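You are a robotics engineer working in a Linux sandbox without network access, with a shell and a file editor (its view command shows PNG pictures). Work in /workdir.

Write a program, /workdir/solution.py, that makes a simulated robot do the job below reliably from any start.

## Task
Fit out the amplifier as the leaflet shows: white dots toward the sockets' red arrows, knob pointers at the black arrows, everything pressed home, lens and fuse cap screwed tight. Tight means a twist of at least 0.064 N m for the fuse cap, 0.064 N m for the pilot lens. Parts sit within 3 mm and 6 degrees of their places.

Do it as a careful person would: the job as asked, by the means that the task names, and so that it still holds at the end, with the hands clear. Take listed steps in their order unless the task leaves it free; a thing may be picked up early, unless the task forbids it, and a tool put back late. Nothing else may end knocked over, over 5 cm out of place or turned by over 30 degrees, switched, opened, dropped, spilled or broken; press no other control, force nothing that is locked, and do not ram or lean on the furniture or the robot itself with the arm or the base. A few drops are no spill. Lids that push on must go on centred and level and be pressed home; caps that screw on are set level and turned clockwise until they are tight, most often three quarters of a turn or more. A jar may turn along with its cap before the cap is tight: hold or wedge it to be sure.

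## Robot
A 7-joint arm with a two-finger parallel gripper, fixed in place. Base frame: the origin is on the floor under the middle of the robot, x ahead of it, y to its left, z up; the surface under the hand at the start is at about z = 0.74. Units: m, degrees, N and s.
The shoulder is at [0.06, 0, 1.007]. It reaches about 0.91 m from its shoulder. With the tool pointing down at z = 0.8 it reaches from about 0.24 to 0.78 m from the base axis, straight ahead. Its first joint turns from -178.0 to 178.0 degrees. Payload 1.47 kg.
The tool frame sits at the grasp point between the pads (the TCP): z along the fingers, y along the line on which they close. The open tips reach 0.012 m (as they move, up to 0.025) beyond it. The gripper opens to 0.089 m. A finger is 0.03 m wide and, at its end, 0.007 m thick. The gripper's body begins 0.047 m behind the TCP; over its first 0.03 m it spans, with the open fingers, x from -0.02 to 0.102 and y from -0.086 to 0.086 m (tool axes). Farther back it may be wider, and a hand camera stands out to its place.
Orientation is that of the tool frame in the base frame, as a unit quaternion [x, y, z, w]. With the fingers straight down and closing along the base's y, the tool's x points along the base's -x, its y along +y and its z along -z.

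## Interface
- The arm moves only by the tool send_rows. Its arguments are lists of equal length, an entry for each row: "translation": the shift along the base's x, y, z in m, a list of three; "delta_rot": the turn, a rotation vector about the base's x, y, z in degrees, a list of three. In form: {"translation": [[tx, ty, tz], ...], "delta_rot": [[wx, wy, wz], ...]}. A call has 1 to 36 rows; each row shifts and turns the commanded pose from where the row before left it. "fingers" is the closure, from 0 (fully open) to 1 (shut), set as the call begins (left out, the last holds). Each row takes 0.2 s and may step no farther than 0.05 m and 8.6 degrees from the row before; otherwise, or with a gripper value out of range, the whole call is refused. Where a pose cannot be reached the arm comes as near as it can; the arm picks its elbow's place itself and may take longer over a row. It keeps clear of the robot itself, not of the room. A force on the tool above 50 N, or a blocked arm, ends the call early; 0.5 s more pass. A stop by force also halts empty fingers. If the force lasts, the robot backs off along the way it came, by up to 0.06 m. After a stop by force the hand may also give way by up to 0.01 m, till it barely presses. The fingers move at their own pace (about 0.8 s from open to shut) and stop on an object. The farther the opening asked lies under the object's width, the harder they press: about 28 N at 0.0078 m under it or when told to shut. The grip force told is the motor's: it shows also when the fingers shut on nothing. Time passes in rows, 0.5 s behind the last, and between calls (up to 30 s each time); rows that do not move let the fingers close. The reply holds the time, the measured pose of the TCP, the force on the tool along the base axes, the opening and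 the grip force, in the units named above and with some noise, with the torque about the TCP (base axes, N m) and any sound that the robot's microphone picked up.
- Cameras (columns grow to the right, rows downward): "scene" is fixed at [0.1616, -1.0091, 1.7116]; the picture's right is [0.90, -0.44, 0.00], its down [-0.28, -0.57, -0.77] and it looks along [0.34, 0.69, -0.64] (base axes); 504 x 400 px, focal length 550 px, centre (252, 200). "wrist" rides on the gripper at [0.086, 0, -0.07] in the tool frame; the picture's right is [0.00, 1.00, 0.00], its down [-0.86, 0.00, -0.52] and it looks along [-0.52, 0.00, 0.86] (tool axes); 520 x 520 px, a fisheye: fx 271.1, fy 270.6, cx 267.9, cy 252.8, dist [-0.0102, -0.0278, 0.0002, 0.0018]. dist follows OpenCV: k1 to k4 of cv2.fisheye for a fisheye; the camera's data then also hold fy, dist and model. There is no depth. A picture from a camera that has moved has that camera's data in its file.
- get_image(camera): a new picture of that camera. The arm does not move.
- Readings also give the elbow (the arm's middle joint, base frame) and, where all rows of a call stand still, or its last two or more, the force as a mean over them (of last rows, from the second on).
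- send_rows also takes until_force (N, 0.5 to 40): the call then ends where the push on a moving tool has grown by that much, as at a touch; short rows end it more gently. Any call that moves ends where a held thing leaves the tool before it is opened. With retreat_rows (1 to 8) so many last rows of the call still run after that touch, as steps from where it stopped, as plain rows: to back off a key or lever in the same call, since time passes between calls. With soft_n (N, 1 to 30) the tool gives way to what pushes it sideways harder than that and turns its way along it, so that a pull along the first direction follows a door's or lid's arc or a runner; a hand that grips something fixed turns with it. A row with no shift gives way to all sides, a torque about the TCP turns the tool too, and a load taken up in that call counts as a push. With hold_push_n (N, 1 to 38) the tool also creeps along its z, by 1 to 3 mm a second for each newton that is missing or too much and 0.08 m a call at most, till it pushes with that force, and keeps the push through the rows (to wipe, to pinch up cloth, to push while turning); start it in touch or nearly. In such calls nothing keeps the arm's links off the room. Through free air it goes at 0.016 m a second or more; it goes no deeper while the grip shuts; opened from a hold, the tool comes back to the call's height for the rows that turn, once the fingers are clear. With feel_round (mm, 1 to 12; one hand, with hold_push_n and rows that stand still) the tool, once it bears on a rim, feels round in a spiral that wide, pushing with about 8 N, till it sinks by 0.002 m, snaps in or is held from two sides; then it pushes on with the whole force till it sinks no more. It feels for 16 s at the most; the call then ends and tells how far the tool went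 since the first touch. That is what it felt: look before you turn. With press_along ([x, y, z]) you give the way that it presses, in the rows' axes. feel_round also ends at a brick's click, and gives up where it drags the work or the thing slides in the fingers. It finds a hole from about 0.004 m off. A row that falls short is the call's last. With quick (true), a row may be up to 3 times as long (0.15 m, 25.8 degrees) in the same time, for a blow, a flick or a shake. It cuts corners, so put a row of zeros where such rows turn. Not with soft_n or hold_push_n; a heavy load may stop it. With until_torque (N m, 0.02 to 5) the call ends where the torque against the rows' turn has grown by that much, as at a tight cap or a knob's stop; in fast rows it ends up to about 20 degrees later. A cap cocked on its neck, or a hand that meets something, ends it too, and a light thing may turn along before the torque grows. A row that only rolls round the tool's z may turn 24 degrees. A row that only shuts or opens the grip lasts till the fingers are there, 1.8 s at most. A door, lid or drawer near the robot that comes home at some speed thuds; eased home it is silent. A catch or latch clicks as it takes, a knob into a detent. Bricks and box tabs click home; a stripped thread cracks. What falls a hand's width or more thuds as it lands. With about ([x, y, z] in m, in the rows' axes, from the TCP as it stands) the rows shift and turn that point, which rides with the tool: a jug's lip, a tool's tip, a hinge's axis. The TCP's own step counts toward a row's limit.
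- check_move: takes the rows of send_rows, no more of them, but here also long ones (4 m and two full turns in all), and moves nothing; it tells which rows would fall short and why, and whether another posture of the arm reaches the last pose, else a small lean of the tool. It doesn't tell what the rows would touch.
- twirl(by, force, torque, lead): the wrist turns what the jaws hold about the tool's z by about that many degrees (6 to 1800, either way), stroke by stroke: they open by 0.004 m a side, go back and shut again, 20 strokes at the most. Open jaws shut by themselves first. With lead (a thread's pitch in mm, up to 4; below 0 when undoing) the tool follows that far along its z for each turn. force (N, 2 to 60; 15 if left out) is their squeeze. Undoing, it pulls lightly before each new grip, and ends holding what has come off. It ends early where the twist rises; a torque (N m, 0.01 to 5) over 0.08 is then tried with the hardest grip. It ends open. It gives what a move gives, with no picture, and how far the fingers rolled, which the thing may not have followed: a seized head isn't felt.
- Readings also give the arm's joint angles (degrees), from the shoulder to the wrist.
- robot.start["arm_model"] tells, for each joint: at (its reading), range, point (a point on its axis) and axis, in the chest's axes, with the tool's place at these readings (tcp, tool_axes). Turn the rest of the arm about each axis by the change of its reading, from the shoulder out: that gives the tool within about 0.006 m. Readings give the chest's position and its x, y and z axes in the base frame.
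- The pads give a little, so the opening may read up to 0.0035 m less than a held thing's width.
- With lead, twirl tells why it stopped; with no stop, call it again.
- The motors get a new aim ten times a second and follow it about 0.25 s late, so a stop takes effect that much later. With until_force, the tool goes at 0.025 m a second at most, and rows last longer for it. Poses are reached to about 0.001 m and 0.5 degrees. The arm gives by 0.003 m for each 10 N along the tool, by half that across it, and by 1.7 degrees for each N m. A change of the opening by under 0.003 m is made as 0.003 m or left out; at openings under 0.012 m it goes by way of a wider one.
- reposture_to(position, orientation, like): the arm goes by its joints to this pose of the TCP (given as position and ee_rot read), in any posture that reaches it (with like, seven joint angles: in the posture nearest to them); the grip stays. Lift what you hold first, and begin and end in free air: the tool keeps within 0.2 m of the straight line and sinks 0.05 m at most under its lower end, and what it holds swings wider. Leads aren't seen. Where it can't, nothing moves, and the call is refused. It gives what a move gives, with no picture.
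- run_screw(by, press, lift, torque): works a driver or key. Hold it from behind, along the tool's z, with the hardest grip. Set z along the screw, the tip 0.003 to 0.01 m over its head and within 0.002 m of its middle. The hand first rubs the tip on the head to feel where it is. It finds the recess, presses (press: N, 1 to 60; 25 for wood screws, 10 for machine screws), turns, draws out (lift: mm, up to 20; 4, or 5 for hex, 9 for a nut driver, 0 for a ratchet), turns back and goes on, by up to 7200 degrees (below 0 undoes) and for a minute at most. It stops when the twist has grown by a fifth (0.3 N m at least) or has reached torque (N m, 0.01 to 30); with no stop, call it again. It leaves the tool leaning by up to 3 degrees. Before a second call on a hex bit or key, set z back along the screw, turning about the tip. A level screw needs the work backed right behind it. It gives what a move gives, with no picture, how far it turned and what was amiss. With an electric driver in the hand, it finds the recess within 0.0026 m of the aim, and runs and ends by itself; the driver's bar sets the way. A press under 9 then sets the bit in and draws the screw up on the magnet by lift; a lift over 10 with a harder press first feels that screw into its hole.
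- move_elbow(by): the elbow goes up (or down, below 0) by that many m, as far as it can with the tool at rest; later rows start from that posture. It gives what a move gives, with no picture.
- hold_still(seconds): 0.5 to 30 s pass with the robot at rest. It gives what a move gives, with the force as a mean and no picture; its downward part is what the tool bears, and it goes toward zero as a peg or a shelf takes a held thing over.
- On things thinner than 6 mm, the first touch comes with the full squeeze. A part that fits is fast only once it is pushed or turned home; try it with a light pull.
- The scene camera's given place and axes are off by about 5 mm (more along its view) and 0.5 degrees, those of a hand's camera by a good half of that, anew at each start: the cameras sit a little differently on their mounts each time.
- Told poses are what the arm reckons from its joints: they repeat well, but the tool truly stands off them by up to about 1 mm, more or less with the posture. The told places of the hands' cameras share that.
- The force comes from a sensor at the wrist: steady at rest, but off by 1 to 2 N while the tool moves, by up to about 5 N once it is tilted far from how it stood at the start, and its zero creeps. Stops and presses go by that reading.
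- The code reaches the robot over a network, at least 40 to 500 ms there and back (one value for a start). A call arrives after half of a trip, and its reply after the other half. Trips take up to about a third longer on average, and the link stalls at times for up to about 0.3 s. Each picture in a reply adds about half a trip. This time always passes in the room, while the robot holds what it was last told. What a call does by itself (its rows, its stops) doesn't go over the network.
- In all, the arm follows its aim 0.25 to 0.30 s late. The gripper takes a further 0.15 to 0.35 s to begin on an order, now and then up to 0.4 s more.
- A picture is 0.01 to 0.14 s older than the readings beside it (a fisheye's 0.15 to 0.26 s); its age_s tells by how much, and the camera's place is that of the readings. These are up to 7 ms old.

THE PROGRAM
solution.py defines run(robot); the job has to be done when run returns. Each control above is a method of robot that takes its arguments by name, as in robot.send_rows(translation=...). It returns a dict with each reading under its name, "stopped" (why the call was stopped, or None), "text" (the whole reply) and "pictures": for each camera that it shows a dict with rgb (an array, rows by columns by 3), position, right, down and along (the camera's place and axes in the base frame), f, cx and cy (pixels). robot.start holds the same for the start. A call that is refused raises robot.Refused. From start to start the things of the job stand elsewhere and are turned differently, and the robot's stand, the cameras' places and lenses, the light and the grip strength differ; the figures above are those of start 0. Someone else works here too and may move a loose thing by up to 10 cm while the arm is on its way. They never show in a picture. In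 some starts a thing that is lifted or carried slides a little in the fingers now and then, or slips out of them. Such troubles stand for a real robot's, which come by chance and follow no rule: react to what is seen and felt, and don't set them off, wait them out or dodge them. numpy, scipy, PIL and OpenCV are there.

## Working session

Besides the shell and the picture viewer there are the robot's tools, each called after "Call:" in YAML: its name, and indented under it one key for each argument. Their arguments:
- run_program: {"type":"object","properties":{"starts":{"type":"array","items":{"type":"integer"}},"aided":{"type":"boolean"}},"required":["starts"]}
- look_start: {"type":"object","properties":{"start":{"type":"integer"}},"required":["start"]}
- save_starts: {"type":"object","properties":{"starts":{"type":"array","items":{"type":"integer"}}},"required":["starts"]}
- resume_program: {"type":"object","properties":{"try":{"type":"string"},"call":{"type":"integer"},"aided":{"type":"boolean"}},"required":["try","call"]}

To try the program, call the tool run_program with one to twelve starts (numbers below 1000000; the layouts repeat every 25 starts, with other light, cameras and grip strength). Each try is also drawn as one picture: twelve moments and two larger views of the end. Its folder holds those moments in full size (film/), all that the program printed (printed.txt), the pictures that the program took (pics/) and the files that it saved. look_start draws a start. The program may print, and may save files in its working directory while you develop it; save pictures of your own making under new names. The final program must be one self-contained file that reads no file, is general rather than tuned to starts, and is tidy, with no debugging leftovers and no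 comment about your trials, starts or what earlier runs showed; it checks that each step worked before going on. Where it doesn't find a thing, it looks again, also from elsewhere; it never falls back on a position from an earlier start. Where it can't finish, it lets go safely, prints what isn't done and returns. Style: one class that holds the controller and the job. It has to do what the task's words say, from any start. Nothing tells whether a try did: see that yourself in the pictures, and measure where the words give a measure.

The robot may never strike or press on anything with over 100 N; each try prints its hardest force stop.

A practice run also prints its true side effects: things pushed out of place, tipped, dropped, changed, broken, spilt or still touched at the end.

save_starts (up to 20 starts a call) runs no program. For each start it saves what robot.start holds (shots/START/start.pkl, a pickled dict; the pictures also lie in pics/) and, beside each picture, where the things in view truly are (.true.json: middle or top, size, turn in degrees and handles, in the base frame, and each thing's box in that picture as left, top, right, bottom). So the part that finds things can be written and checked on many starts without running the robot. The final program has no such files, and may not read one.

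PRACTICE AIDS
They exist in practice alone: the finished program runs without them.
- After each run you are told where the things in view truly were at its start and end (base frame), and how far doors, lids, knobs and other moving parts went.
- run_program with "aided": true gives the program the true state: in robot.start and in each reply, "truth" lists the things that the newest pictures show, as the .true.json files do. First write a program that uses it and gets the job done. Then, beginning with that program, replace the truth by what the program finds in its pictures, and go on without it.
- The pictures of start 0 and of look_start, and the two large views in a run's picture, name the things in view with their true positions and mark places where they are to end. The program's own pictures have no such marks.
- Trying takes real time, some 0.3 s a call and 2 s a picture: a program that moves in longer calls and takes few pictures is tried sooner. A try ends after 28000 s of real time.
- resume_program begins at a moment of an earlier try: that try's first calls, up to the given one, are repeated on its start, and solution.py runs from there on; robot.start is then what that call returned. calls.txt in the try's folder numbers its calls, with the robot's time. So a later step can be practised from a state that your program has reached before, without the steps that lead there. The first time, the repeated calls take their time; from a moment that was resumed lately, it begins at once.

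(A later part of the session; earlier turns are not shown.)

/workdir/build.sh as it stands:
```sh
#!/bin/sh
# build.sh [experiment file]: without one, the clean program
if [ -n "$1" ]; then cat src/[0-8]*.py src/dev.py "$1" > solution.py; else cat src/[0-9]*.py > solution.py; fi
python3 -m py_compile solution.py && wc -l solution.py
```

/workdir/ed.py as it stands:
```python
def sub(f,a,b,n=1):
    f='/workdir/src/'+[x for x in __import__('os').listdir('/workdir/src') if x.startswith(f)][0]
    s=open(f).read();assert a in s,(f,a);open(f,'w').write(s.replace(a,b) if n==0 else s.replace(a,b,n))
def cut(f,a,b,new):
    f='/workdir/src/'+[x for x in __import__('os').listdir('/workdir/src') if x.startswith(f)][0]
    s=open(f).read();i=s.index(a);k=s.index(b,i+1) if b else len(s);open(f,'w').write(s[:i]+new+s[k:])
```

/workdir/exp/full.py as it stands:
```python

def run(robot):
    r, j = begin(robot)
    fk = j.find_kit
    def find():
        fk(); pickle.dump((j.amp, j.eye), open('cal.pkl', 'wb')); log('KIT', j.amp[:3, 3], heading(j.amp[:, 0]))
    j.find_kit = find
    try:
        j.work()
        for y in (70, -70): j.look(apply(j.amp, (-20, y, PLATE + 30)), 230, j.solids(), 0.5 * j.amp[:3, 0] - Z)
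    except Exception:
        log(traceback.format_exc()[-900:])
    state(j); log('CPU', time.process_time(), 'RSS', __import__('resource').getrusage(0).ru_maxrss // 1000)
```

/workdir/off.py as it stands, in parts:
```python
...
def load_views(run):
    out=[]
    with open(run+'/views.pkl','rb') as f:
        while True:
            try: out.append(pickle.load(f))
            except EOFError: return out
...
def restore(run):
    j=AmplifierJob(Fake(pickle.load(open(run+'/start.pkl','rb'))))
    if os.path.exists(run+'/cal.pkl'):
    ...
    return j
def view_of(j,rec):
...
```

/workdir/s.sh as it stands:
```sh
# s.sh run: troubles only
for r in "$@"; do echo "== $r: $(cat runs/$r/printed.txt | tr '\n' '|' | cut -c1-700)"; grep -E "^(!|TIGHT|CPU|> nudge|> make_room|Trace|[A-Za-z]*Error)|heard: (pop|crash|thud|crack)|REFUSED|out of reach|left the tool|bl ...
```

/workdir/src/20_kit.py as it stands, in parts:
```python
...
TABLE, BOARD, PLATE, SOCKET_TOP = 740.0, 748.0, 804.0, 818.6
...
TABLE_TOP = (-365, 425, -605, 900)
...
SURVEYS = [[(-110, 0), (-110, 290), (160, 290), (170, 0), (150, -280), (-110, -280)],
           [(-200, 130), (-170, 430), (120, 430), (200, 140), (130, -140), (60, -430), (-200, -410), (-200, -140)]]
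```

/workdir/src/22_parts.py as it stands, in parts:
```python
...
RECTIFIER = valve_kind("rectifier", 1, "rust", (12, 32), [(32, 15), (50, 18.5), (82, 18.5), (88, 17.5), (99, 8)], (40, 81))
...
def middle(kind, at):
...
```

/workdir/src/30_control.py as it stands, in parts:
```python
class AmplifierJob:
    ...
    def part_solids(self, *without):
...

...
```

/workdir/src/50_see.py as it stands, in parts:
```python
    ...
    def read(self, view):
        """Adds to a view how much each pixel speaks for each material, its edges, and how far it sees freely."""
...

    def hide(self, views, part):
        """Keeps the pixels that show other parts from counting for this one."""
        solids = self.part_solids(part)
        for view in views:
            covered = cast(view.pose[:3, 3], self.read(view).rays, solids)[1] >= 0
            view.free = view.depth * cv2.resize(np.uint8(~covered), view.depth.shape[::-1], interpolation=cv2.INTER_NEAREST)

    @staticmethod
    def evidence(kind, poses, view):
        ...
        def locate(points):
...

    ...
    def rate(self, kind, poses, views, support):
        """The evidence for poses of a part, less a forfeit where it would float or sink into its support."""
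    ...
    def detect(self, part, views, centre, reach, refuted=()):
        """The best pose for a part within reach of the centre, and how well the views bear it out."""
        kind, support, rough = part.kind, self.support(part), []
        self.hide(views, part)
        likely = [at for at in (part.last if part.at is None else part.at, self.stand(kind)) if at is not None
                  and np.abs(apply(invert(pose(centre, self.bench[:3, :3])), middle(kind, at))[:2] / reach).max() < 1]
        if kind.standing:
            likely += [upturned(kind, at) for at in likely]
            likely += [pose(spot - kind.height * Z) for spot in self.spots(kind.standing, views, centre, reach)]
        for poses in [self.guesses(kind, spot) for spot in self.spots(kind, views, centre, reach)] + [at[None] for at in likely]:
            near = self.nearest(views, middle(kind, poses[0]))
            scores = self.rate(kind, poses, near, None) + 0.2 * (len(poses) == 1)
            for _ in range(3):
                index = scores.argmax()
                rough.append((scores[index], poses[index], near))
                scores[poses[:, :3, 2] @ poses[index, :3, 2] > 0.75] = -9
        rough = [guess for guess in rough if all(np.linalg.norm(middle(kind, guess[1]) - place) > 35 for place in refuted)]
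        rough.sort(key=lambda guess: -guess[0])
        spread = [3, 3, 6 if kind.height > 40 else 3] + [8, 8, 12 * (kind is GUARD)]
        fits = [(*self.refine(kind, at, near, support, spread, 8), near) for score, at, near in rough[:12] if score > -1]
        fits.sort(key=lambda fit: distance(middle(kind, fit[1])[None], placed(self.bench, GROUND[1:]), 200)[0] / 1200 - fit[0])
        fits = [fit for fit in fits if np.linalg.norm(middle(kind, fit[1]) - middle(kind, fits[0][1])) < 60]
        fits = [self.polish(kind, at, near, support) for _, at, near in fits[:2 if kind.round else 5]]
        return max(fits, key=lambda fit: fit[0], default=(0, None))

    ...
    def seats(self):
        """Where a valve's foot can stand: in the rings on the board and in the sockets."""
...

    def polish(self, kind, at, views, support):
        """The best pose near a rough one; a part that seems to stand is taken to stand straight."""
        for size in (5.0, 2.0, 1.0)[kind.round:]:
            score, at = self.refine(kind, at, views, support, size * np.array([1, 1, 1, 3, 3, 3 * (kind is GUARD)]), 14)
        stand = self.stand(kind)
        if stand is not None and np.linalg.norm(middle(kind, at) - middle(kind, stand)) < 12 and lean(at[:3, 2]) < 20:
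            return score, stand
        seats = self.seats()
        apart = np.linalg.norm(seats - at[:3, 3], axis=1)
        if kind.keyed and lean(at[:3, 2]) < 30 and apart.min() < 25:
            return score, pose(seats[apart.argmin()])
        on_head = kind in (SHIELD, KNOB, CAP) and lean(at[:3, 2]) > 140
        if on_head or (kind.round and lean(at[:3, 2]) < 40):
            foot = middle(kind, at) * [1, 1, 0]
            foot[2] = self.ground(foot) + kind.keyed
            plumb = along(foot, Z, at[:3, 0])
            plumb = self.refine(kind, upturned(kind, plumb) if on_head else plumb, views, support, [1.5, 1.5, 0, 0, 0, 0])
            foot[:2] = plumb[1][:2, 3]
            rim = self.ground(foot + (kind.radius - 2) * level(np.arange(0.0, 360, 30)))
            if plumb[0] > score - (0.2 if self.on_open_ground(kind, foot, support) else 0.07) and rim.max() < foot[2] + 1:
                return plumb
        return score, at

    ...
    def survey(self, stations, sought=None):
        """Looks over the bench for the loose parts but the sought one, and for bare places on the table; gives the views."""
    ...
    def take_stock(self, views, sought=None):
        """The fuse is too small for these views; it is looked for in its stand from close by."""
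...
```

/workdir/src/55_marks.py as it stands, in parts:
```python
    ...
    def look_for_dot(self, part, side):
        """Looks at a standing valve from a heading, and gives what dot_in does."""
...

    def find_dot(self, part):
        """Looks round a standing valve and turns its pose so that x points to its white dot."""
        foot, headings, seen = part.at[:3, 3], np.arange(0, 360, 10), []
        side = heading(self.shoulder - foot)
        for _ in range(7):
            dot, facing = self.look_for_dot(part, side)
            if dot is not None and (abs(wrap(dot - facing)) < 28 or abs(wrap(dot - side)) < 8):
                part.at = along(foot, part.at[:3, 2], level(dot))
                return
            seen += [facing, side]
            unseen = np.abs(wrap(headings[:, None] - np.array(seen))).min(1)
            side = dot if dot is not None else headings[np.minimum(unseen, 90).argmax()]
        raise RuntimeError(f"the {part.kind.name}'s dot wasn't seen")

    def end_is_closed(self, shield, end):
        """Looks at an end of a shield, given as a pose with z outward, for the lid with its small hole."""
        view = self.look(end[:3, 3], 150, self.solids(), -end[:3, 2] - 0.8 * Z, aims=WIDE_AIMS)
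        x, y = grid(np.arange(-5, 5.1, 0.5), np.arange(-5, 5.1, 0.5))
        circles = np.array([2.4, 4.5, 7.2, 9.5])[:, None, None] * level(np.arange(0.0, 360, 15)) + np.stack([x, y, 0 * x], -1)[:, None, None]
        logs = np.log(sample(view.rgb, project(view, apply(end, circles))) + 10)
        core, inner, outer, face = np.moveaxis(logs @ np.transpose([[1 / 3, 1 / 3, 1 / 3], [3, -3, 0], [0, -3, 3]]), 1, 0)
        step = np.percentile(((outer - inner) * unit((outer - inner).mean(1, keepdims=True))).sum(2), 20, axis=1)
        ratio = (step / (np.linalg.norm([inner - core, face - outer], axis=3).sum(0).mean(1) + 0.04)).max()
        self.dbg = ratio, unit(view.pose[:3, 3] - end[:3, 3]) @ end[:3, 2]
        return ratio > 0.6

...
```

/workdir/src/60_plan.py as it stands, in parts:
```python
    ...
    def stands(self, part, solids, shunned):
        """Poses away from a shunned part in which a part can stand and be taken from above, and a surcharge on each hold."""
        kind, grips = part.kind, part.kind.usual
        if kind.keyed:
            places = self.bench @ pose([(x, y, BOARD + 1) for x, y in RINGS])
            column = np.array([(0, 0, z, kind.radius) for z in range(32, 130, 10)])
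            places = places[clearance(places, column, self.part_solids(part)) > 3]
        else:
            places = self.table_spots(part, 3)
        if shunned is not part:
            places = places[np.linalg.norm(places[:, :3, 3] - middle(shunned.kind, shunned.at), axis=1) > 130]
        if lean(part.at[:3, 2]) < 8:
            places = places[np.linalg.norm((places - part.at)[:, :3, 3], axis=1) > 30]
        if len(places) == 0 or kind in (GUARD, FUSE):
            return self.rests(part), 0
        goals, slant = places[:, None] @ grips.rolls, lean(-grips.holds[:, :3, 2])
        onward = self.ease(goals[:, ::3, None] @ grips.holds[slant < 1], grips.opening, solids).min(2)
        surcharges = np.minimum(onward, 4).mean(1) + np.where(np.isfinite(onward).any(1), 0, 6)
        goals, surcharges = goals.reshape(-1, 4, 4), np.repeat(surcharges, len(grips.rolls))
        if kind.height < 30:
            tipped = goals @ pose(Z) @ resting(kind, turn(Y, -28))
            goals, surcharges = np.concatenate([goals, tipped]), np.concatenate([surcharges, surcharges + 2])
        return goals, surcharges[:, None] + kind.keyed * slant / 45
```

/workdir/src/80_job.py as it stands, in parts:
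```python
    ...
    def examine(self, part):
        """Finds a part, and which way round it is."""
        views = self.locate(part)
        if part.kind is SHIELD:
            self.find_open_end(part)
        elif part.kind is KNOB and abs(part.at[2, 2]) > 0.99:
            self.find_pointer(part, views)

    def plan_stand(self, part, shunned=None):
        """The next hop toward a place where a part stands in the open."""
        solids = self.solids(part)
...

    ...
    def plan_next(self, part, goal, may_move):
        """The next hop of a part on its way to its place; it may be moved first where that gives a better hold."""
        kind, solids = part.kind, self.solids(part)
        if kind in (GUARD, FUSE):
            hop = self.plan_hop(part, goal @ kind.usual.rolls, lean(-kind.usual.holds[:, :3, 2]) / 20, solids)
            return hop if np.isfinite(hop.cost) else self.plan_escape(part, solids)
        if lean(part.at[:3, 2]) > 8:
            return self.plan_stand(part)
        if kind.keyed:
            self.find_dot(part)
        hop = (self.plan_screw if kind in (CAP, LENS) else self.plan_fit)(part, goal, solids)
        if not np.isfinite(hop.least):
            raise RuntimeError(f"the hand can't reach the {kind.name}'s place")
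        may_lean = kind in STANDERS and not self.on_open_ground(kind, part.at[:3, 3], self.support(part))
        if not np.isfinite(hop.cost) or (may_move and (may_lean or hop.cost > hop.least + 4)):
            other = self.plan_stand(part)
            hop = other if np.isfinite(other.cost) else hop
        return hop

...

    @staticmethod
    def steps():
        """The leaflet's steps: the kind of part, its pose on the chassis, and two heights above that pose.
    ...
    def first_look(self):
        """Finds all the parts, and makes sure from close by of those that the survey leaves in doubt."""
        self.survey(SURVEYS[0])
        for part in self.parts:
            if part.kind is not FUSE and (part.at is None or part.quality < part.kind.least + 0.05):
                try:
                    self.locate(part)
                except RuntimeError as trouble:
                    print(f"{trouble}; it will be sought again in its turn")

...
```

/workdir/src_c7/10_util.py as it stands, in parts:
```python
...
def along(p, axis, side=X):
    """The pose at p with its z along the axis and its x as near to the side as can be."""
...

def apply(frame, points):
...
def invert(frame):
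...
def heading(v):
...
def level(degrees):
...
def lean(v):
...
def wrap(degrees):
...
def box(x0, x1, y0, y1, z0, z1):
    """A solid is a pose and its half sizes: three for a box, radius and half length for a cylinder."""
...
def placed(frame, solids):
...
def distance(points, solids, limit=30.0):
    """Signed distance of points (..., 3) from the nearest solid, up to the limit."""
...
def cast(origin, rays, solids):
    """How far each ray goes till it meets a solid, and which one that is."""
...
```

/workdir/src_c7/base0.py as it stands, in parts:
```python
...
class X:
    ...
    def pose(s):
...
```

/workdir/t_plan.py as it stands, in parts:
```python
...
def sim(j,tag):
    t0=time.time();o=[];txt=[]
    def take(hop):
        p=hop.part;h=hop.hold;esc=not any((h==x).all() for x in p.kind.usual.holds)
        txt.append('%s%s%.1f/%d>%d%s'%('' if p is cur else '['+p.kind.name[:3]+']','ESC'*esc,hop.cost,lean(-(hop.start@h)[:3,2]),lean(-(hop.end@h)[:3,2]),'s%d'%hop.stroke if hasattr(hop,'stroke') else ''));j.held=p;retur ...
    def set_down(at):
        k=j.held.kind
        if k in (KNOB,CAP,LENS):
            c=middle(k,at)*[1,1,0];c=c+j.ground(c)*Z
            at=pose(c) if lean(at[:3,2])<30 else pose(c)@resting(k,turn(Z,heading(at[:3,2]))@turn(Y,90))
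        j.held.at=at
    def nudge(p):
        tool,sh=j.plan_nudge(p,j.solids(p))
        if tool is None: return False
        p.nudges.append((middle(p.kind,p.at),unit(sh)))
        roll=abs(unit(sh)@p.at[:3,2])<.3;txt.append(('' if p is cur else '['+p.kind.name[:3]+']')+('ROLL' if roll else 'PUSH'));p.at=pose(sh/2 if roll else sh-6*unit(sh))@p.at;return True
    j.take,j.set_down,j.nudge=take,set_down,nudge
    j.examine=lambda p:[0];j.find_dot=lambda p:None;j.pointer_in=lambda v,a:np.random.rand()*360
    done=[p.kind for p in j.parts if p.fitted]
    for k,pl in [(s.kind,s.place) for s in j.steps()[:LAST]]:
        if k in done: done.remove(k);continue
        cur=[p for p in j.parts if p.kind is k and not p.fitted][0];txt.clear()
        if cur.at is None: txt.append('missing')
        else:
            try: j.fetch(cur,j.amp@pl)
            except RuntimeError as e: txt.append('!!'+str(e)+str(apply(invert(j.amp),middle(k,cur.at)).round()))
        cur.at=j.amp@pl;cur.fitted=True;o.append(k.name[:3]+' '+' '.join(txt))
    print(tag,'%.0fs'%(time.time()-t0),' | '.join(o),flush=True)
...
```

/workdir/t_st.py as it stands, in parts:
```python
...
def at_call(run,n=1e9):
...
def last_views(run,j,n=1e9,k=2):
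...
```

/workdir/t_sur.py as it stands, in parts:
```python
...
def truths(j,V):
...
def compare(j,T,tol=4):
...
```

```bash
cd /workdir && sh s.sh 026_start20; grep -E "^(POINTER|> align|STROKE.*True|TIGHT)" runs/026_start20/log.txt | cut -c1-140; cat t_st.py
```

```text
== 026_start20: the amplifier is fitted out|
   REFUSED reposture_to it found no way there; nothing moved
TIGHT 13 50.0 0.129 0.119
TIGHT 9 70.0 0.125 0.091
CPU 216.218954075 RSS 426
> align rectifier [ 60.4 -31.4 880.9] call 118
POINTER 2.661936268560453 TRUE d[-0.5 -1.3 50.8] tilt 0 yaw -88.0 ft [0.807, 0.906]
> align capacitor [ 61.   32.3 870.5] call 221
POINTER 2.9689835342805964 TRUE d[-0.6 -1.4 40.8] tilt 0 yaw -88.0 ft [0.807, 0.886]
POINTER 0.25950670362419714 TRUE d[-0.6 -1.4 40.8] tilt 0 yaw -91.0 ft [0.807, 0.886]
> align preamp valve [ -8.2 124.2 864.4] call 322
POINTER -4.810205097661651 TRUE d[-0.2 -1.2 35.8] tilt 0 yaw -96.0 ft [0.807, 0.876]
POINTER -0.3050570114812672 TRUE d[-0.2 -1.2 35.8] tilt 0 yaw -91.0 ft [0.807, 0.876]
> align preamp valve [ -9.6  61.8 864.5] call 431
POINTER 1.94180152969966 TRUE d[-0.4 -1.3 35.8] tilt 0 yaw -88.0 ft [0.807, 0.876]
> align power valve [ -7.9 -46.  866.2] call 483
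POINTER 2.8566965312812442 TRUE d[-0.4 -1.3 45.8] tilt 0 yaw -90.0 ft [0.807, 0.896]
POINTER -0.9327681133547685 TRUE d[-0.4 -1.3 45.8] tilt 0 yaw -93.0 ft [0.807, 0.896]
> align power valve [  -9.  -100.   870.2] call 570
POINTER -1.2169641973284229 TRUE d[-0.4 -1.1 45.8] tilt 0 yaw -91.0 ft [0.807, 0.896]
STROKE 13 True -0.070 [0.4, -0.6, 1.5] 20.400000000000002
TIGHT 13 50.0 0.129 0.119
STROKE 26 True 0.021 [0.2, -0.3, 1.0] 20.8
TIGHT 9 70.0 0.125 0.091
> align knob [-64.6 120.2 836.1] call 1152
POINTER -1.067174880288917 TRUE d[-0.4 -1.6 10.3] tilt 0 yaw -91.0 ft [0.808, 0.825]
> align knob [-64.1  65.2 835.9] call 1199
POINTER -1.0210795456029018 TRUE d[-0.4 -0.6 10.3] tilt 0 yaw -91.0 ft [0.808, 0.825]
> align knob [-61.5  10.6 837.3] call 1253
POINTER 0.09117437318789712 TRUE d[-0.4 -1.7 10.3] tilt 0 yaw -89.0 ft [0.808, 0.825]
from off import *
def states(run):
    S=[]
    with open(run+'/state.pkl','rb') as g:
        while True:
            try: S.append(pickle.load(g))
            except EOFError: return S
def at_call(run,n=1e9):
    j=restore(run);s=[x for x in states(run) if x['n']<=n][-1]
    for a in ('amp','bench','eye','bare','white'): setattr(j,a,s[a])
    for p,d in zip(j.parts,s['parts']): vars(p).update(d)
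    return j
def last_views(run,j,n=1e9,k=2):
    return [view_of(j,x) for x in load_views(run) if x[0]<=n][-k:]
if __name__=='__main__':
    ims=[]
    for a in sys.argv[1].split(','):
        r,n=a.split(':');run='runs/'+r;j=at_call(run,int(n))
        for v in last_views(run,j,int(n),int(sys.argv[2]) if len(sys.argv)>2 else 1):
            im=label(v.rgb,'%s #%d'%(r[4:],v.n))
            for p in j.parts:
                if p.at is not None and not p.fitted:
                    for q in project(v,apply(p.at,p.kind.skin)): cv2.circle(im,(int(q[0]),int(q[1])),0,(0,255,0),-1)
            ims.append(im[:440])
    save(tile(ims,3))
```

```bash
cd /workdir && grep -nE "pic[0-9]+" runs/026_start24/log.txt | sed -n 18,24p | tr '\n' ' '; python t_st.py 026_start24:100,026_start24:190 2; grep -E "^[<>!MT]" runs/026_start24/log.txt | cut -c1-200 | tail -n +61
```

```text
53:   #64 pic17 wrist 60:   #69 pic18 wrist 64:   #73 pic19 wrist 67:   #77 pic20 wrist 73:   #81 pic21 wrist 91:   #97 pic22 wrist 94:   #100 pic23 wrist > put_in rectifier [ 62.  -32.  805.5] 13 7 call 379
> survey . rectifier call 379
< survey . gua[ 159 -189]0.79 cap[155 149]0.76 pre[ 47 257]0.79 pre[-127  304]0.69 recNone0.53 shi[130 331]0.84 shi[ 30 328]0.83 kno[-15 210]0.76 kno[-64 283]0.69 kno[-106  205]0.69 pow[134 -39]0.70 p
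> survey . rectifier call 481
< survey . gua[ 158 -189]0.82 cap[154 149]0.77 pre[-126  305]0.79 pre[ 45 257]0.76 recNone0.44 shi[130 331]0.85 shi[ 29 329]0.80 kno[-16 210]0.75 kno[-107  204]0.71 kno[-65 283]0.66 pow[136 -39]0.72 p
< locate . K[ 134.8 -225.2  798.5] tilt 0 head 0.0 q0.47 TRUE d[-0.6  1.  -0.1] tilt 0 yaw 76.0 ft [0.749, 0.849] cpu58
< dot_in  None from 177 c-0.00 z10.0 
< dot_in  None from -13 c0.19 z25.2 
< dot_in  None from 89 c0.00 z10.0 
< dot_in  None from -101 c0.00 z10.0 
< dot_in  None from 35 c0.10 z18.0 
< dot_in  None from 132 c0.00 z10.0 
< dot_in  -14.4 from -60 c0.68 z25.2 
! find_dot the rectifier's dot wasn't seen
! put_in the rectifier's dot wasn't seen
> recover call 542
< check_chassis  [564.9 179.    0.6] -0.10 
> put_in rectifier [ 62.  -32.  805.5] 13 7 call 548
< locate . K[ 135.1 -224.7  798.5] tilt 0 head 0.0 q0.47 TRUE d[-0.6  1.  -0.1] tilt 0 yaw 76.0 ft [0.749, 0.849] 
< dot_in  None from 177 c0.00 z10.0 
< dot_in  None from -13 c0.21 z24.8 
< dot_in  None from 89 c0.00 z10.0 
< dot_in  None from -101 c0.00 z10.0 
< dot_in  None from 35 c0.02 z18.0 
< dot_in  None from 132 c0.00 z10.0 
< dot_in  -15.0 from -60 c0.77 z24.8 
! find_dot the rectifier's dot wasn't seen
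! put_in the rectifier's dot wasn't seen
> recover call 584
```

View /workdir/tmp/a.png

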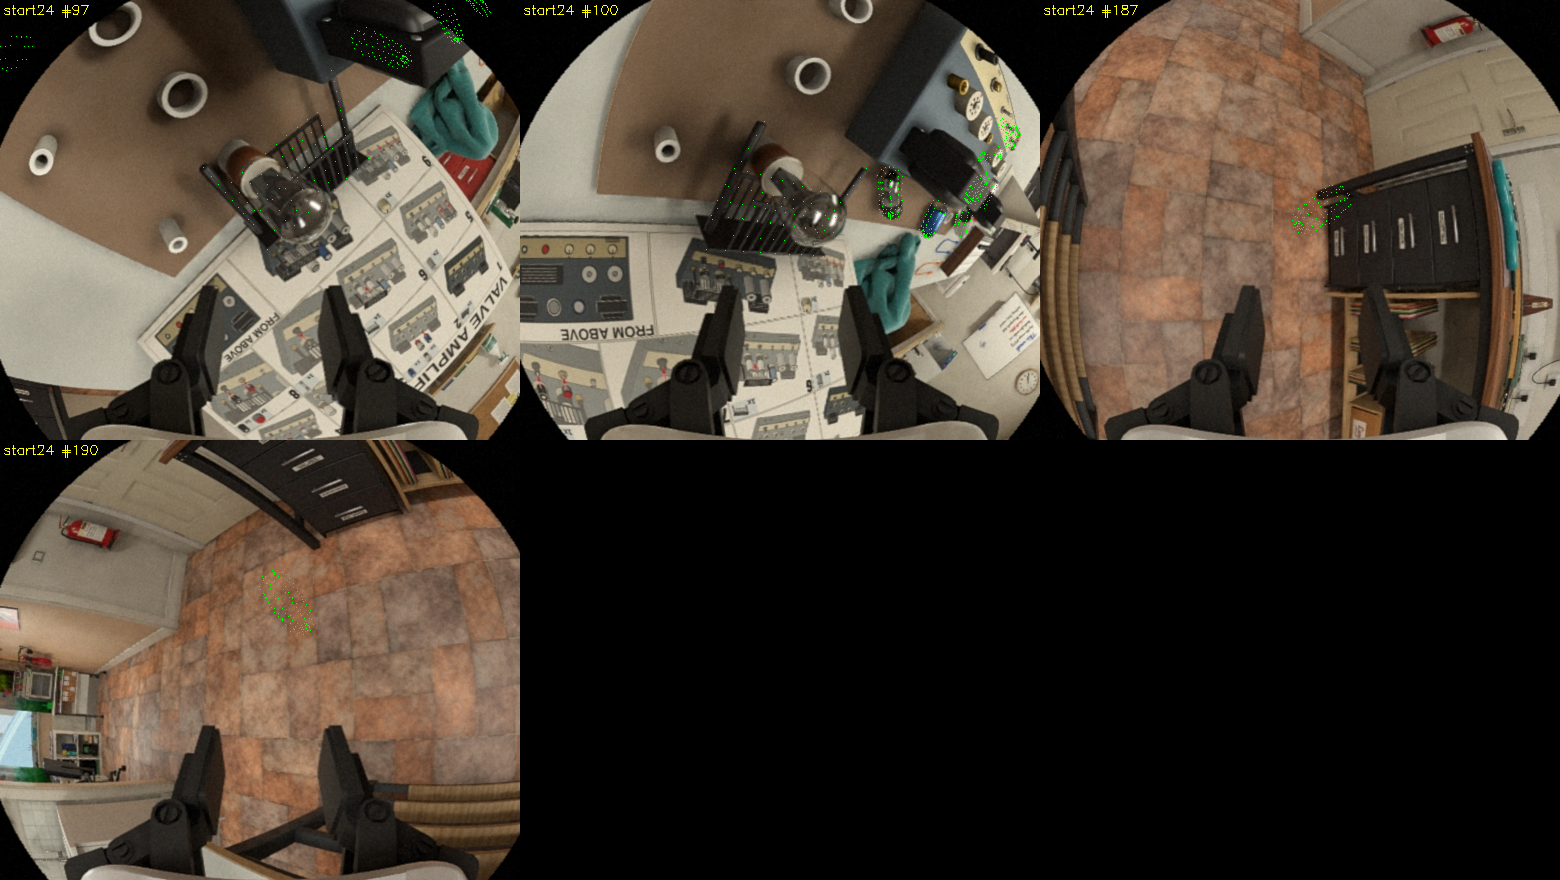

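```bash
cd /workdir && cat > tmp/e1.py <<'EOF'
from ed import *
cut('50', "    def hide(self, views, part):", "    @staticmethod\n    def evidence", '''    def hide(self, views, part):
        """Keeps the pixels that show other parts from counting for this one, unless it is well in front of them."""
        solids = self.part_solids(part)
        for view in views:
            depth = cast(view.pose[:3, 3], self.read(view).rays, solids)[0] - 28
            view.free = np.minimum(view.depth, cv2.resize(depth, view.depth.shape[::-1], interpolation=cv2.INTER_NEAREST))

''')
sub('50', '''        rough = [guess for guess in rough if all(np.linalg.norm(middle(kind, guess[1]) - place) > 35 for place in refuted)]
''', '''        over_table = placed(self.bench, [box(*TABLE_TOP, 700, 1000)])
        rough = [(score, at, near) for score, at, near in rough if distance(middle(kind, at)[None], over_table)[0] < 0
                 and all(np.linalg.norm(middle(kind, at) - place) > 35 for place in refuted)]
''')
cut('55', "    def find_dot(self, part):", "    def end_is_closed", '''    def find_dot(self, part):
        """Looks round a standing valve and turns its pose so that x points to its white dot; tells whether it was seen."""
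        foot, headings, seen, sightings = part.at[:3, 3], np.arange(0, 360, 10), [], []
        side = heading(self.shoulder - foot)
        for _ in range(7):
            dot, facing = self.look_for_dot(part, side)
            if dot is not None:
                sightings.append((abs(wrap(dot - facing)), dot))
                if abs(wrap(dot - facing)) < 28 or abs(wrap(dot - side)) < 8:
                    break
            seen += [facing, side]
            unseen = np.abs(wrap(headings[:, None] - np.array(seen))).min(1)
            side = dot if dot is not None else headings[np.minimum(unseen, 90).argmax()]
        if sightings:
            part.at = along(foot, part.at[:3, 2], level(min(sightings)[1]))
        return bool(sightings)

''')
sub('80', '''        if lean(part.at[:3, 2]) > 8:
            return self.plan_stand(part)
        if kind.keyed:
            self.find_dot(part)
''', '''        if lean(part.at[:3, 2]) > 8 or (kind.keyed and not self.find_dot(part)):
            return self.plan_stand(part)
''')
sub('60', '''        surcharges = np.minimum(onward, 4).mean(1) + np.where(np.isfinite(onward).any(1), 0, 6)
''', '''        crowding = 45 - distance(places[:, :3, 3] + 25 * Z, self.part_solids(part), 45)
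        surcharges = np.minimum(onward, 4).mean(1) + np.where(np.isfinite(onward).any(1), 0, 6) + crowding / 10
''')
EOF
PYTHONPATH=. python tmp/e1.py && sh build.sh exp/full.py && sed -i 's/j.find_dot=lambda p:None/j.find_dot=lambda p:True/' t_plan.py && cat > t_q.py <<'EOF'
from t_st import *
run='runs/026_start24';j=at_call(run,77);p=[p for p in j.parts if p.kind is RECTIFIER][0]
p.at=j.bench@pose((135,-225,BOARD+1));V=last_views(run,j,100,2)
q,at=j.detect(p,V,middle(p.kind,p.at),(65,65));print(q,apply(invert(j.bench),at[:3,3]))
for v in V: print(j.rate(RECTIFIER,p.at[None],[v],None))
for o in j.parts:
    if o is not p: o.at=None
j.hide(V,p)
for v in V: print('nohide',j.rate(RECTIFIER,p.at[None],[v],None))
EOF
python t_q.py; cat t_det.py; grep -hE "^< locate.*tilt 0 " runs/025*/log.txt runs/026_start20/log.txt | grep -E "79[0-9]\.[0-9]\]|78[0-9]\.[0-9]\]" | grep -oE "q[0-9.]+" | sort | tr '\n' ' '
```

```text
2099 solution.py
0.4574132965060183 [ 135. -225.  749.]
[0.4]
[0.5]
nohide [0.4]
nohide [0.5]
from off import *
NAMES={'plug-in capacitor':CAPACITOR,'rectifier valve':RECTIFIER,'preamp valve':PREAMP,'power valve':POWER,'valve shield':SHIELD,'valve guard':GUARD,'fuse cap':CAP,'pilot lens':LENS,'pointer knob':KNOB}
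def centre(k,at): return apply(at,k.height/2*Z)
def told(j,t):
    a=round(heading(j.amp[:,0])/45)*45
    o=np.array([491,-378,0]) if a==-45 else np.round(j.amp[:3,3]*[1,1,0]/5)*5
    return apply(j.amp@invert(pose(o)@turn(Z,a)),1000*np.array(t['centre']))
def draw(v,k,at,size=None,n=200):
    c=centre(k,at);size=size or (1.5*k.height+20 if k.round else 190)
    im=billboard(v,c,size,n);f=along(c,unit(v.pose[:3,3]-c),v.pose[:3,1])
    a=along(at[:3,3],at[:3,2],v.pose[:3,3]-c) if k.round else at
    P=apply(a,k.edges[:,:3] if k.round else k.spots[:-60,:3]);e=apply(invert(f),v.pose[:3,3]);L=apply(invert(f),P);L=e+(L-e)*(e[2]/(e[2]-L[:,2]))[:,None]
    for p in L: cv2.circle(im,(int(round((n-1)*(.5+p[1]/size))),int(round((n-1)*(.5+p[0]/size)))),0,(0,255,0),-1)
    p=apply(invert(f),at[:3,3]);cv2.circle(im,(int((n-1)*(.5+p[1]/size)),int((n-1)*(.5+p[0]/size))),2,(255,0,255),-1)
    return im
if __name__=='__main__':
    ims=[];out={};E={}
    for s in ('0,1,2,3,4,7,9,10,13,14,15,18' if sys.argv[1]=='a' else sys.argv[1]).split(','):
        j,C=close_views(f'runs/012_start{s}')
        for i,(t,V) in enumerate(C):
            k=NAMES[t['name']];c=told(j,t)
            if len(sys.argv)>2 and k.name[:3] not in sys.argv[2]: continue
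            t0=time.time();[j.read(v) for v in V];t1=time.time()
            q,at=j.detect(SimpleNamespace(kind=k,at=None,last=None),V,c,(45,45) if k.height>40 else (15,15))
            if at is None: print(s,k.name,'none');continue
            e=centre(k,at)-c;tl=lean(at[:3,2]);tl=180-tl if k is KNOB and tl>90 else tl;out[(s,i)]=at;E.setdefault(k.name,[]).append([*np.abs(e[:2]),e[2],e@at[:3,2],abs(tl-t['tilt']),q])
            bad=np.linalg.norm(e)>4 or abs(tl-t['tilt'])>6 or q<.35
            if bad: print(s,k.name,e,'tilt %.0f/%d q%.2f'%(tl,t['tilt'],q),'%.1f %.1f'%(t1-t0,time.time()-t1))
            if bad or len(sys.argv)>2: ims.append(label(draw(V[0],k,at,n=180),'%s %.1f t%.0f/%d q%.2f'%(s,np.linalg.norm(e),tl,t['tilt'],q)))
    save(tile(ims[:70],10));pickle.dump(out,open('tmp/fits_%s.pkl'%sys.argv[1][0],'wb'))
    np.set_printoptions(precision=2)
    for n,e in E.items(): print(n,np.median(e,0),'minq %.2f'%np.min(e,0)[-1])
q0.51 q0.55 q0.56 q0.57 q0.57 q0.57 q0.58 q0.59 q0.60 q0.62 q0.63 q0.69 q0.77 q0.77 
```

```bash
cd /workdir && cat > tmp/e1.py <<'EOF'
from ed import *
sub('50', "            return score, pose(seats[apart.argmin()])", "            return score + 0.08, pose(seats[apart.argmin()])  # a standing valve shows less of its colour")
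EOF
PYTHONPATH=. python tmp/e1.py && sh build.sh exp/full.py && cat > t_res.py <<'EOF'
# surveys of full runs against the truth
from t_sur import *
import glob
for r in sorted(sum([glob.glob('runs/%s'%a) for a in sys.argv[1:]],[])):
    j=restore(r);V=[view_of(j,x) for x in load_views(r)[5:11]]
    j.take_stock(V);print(r[5:],' '.join('%s%.2f%s'%(p.kind.name[:3],p.quality,'*') for p in j.parts[:-1] if p.at is None or p.quality<p.kind.least+.05),compare(j,truths(j,V),8)[:-1],flush=True)
EOF
(timeout 560 python t_res.py '012_*' > tmp/p1.txt 2>&1 & timeout 560 python t_res.py '025_*' '026_*' > tmp/p2.txt 2>&1; wait); cat tmp/p1.txt tmp/p2.txt
```

```text
2099 solution.py
012_start0  ['lens e4 t0/27 q0.71']
012_start1  ['shiel e4 t97/80 q0.77', 'shiel e6 t97/80 q0.72']
012_start10  ['lens e3 t7/27 q0.72']
012_start13  ['shiel e9 t89/90 q0.84']
012_start14  ['shiel e14 t93/100 q0.66', 'knob e5 t104/0 q0.80']
012_start15  []
012_start18  ['knob e6 t114/0 q0.77']
012_start2  ['knob e2 t91/32 q0.71', 'lens e6 t158/139 q0.58']
012_start3  ['shiel e8 t90/90 q0.89']
012_start4  ['pream e4 t80/93 q0.79']
012_start7  []
012_start9  ['lens e1 t154/166 q0.60']
025_start12  ['shiel e2 t97/82 q0.74', 'knob e4 t84/0 q0.78']
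025_start14  []
025_start16  ['shiel e1 t99/81 q0.80']
025_start17  ['recti e7 t75/87 q0.64', 'knob e5 t104/0 q0.80', 'knob e5 t101/0 q0.79']
025_start19  []
025_start20  ['pream e7 t76/93 q0.82', 'knob e5 t104/0 q0.69', 'lens e4 t0/30 q0.64']
025_start21  ['knob e6 t115/0 q0.87', 'knob e5 t96/0 q0.74']
025_start22  ['shiel e20 t90/90 q0.68']
025_start23  ['pream e4 t81/93 q0.83', 'shiel e2 t97/81 q0.78', 'knob e5 t0/27 q0.74']
025_start24 gua0.45* ['guard e59 t85/90 q0.45', 'fuse  e283 t88/0 q0.71']
026_start20  ['pream e5 t79/93 q0.80', 'knob e5 t77/0 q0.73', 'lens e3 t10/30 q0.74']
026_start24 gua0.46* ['guard e55 t86/90 q0.46']
```

```bash
cd /workdir && cat > tmp/e1.py <<'EOF'
from ed import *
sub('80', '''        self.survey(SURVEYS[0])
        for part in self.parts:''', '''        views = self.survey(SURVEYS[0])
        for part in self.parts:''')
sub('80', '''                    self.locate(part)
                except''', '''                    self.locate(part)
                    self.take_stock(views, part)
                except''')
EOF
PYTHONPATH=. python tmp/e1.py && sh build.sh exp/full.py && python lint.py | head -3; rm -rf src_c8; cp -r src src_c8
```

```text
2100 solution.py
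unused local frame in placed
unused local .0 in genexpr
unused local places in arm_balls
```

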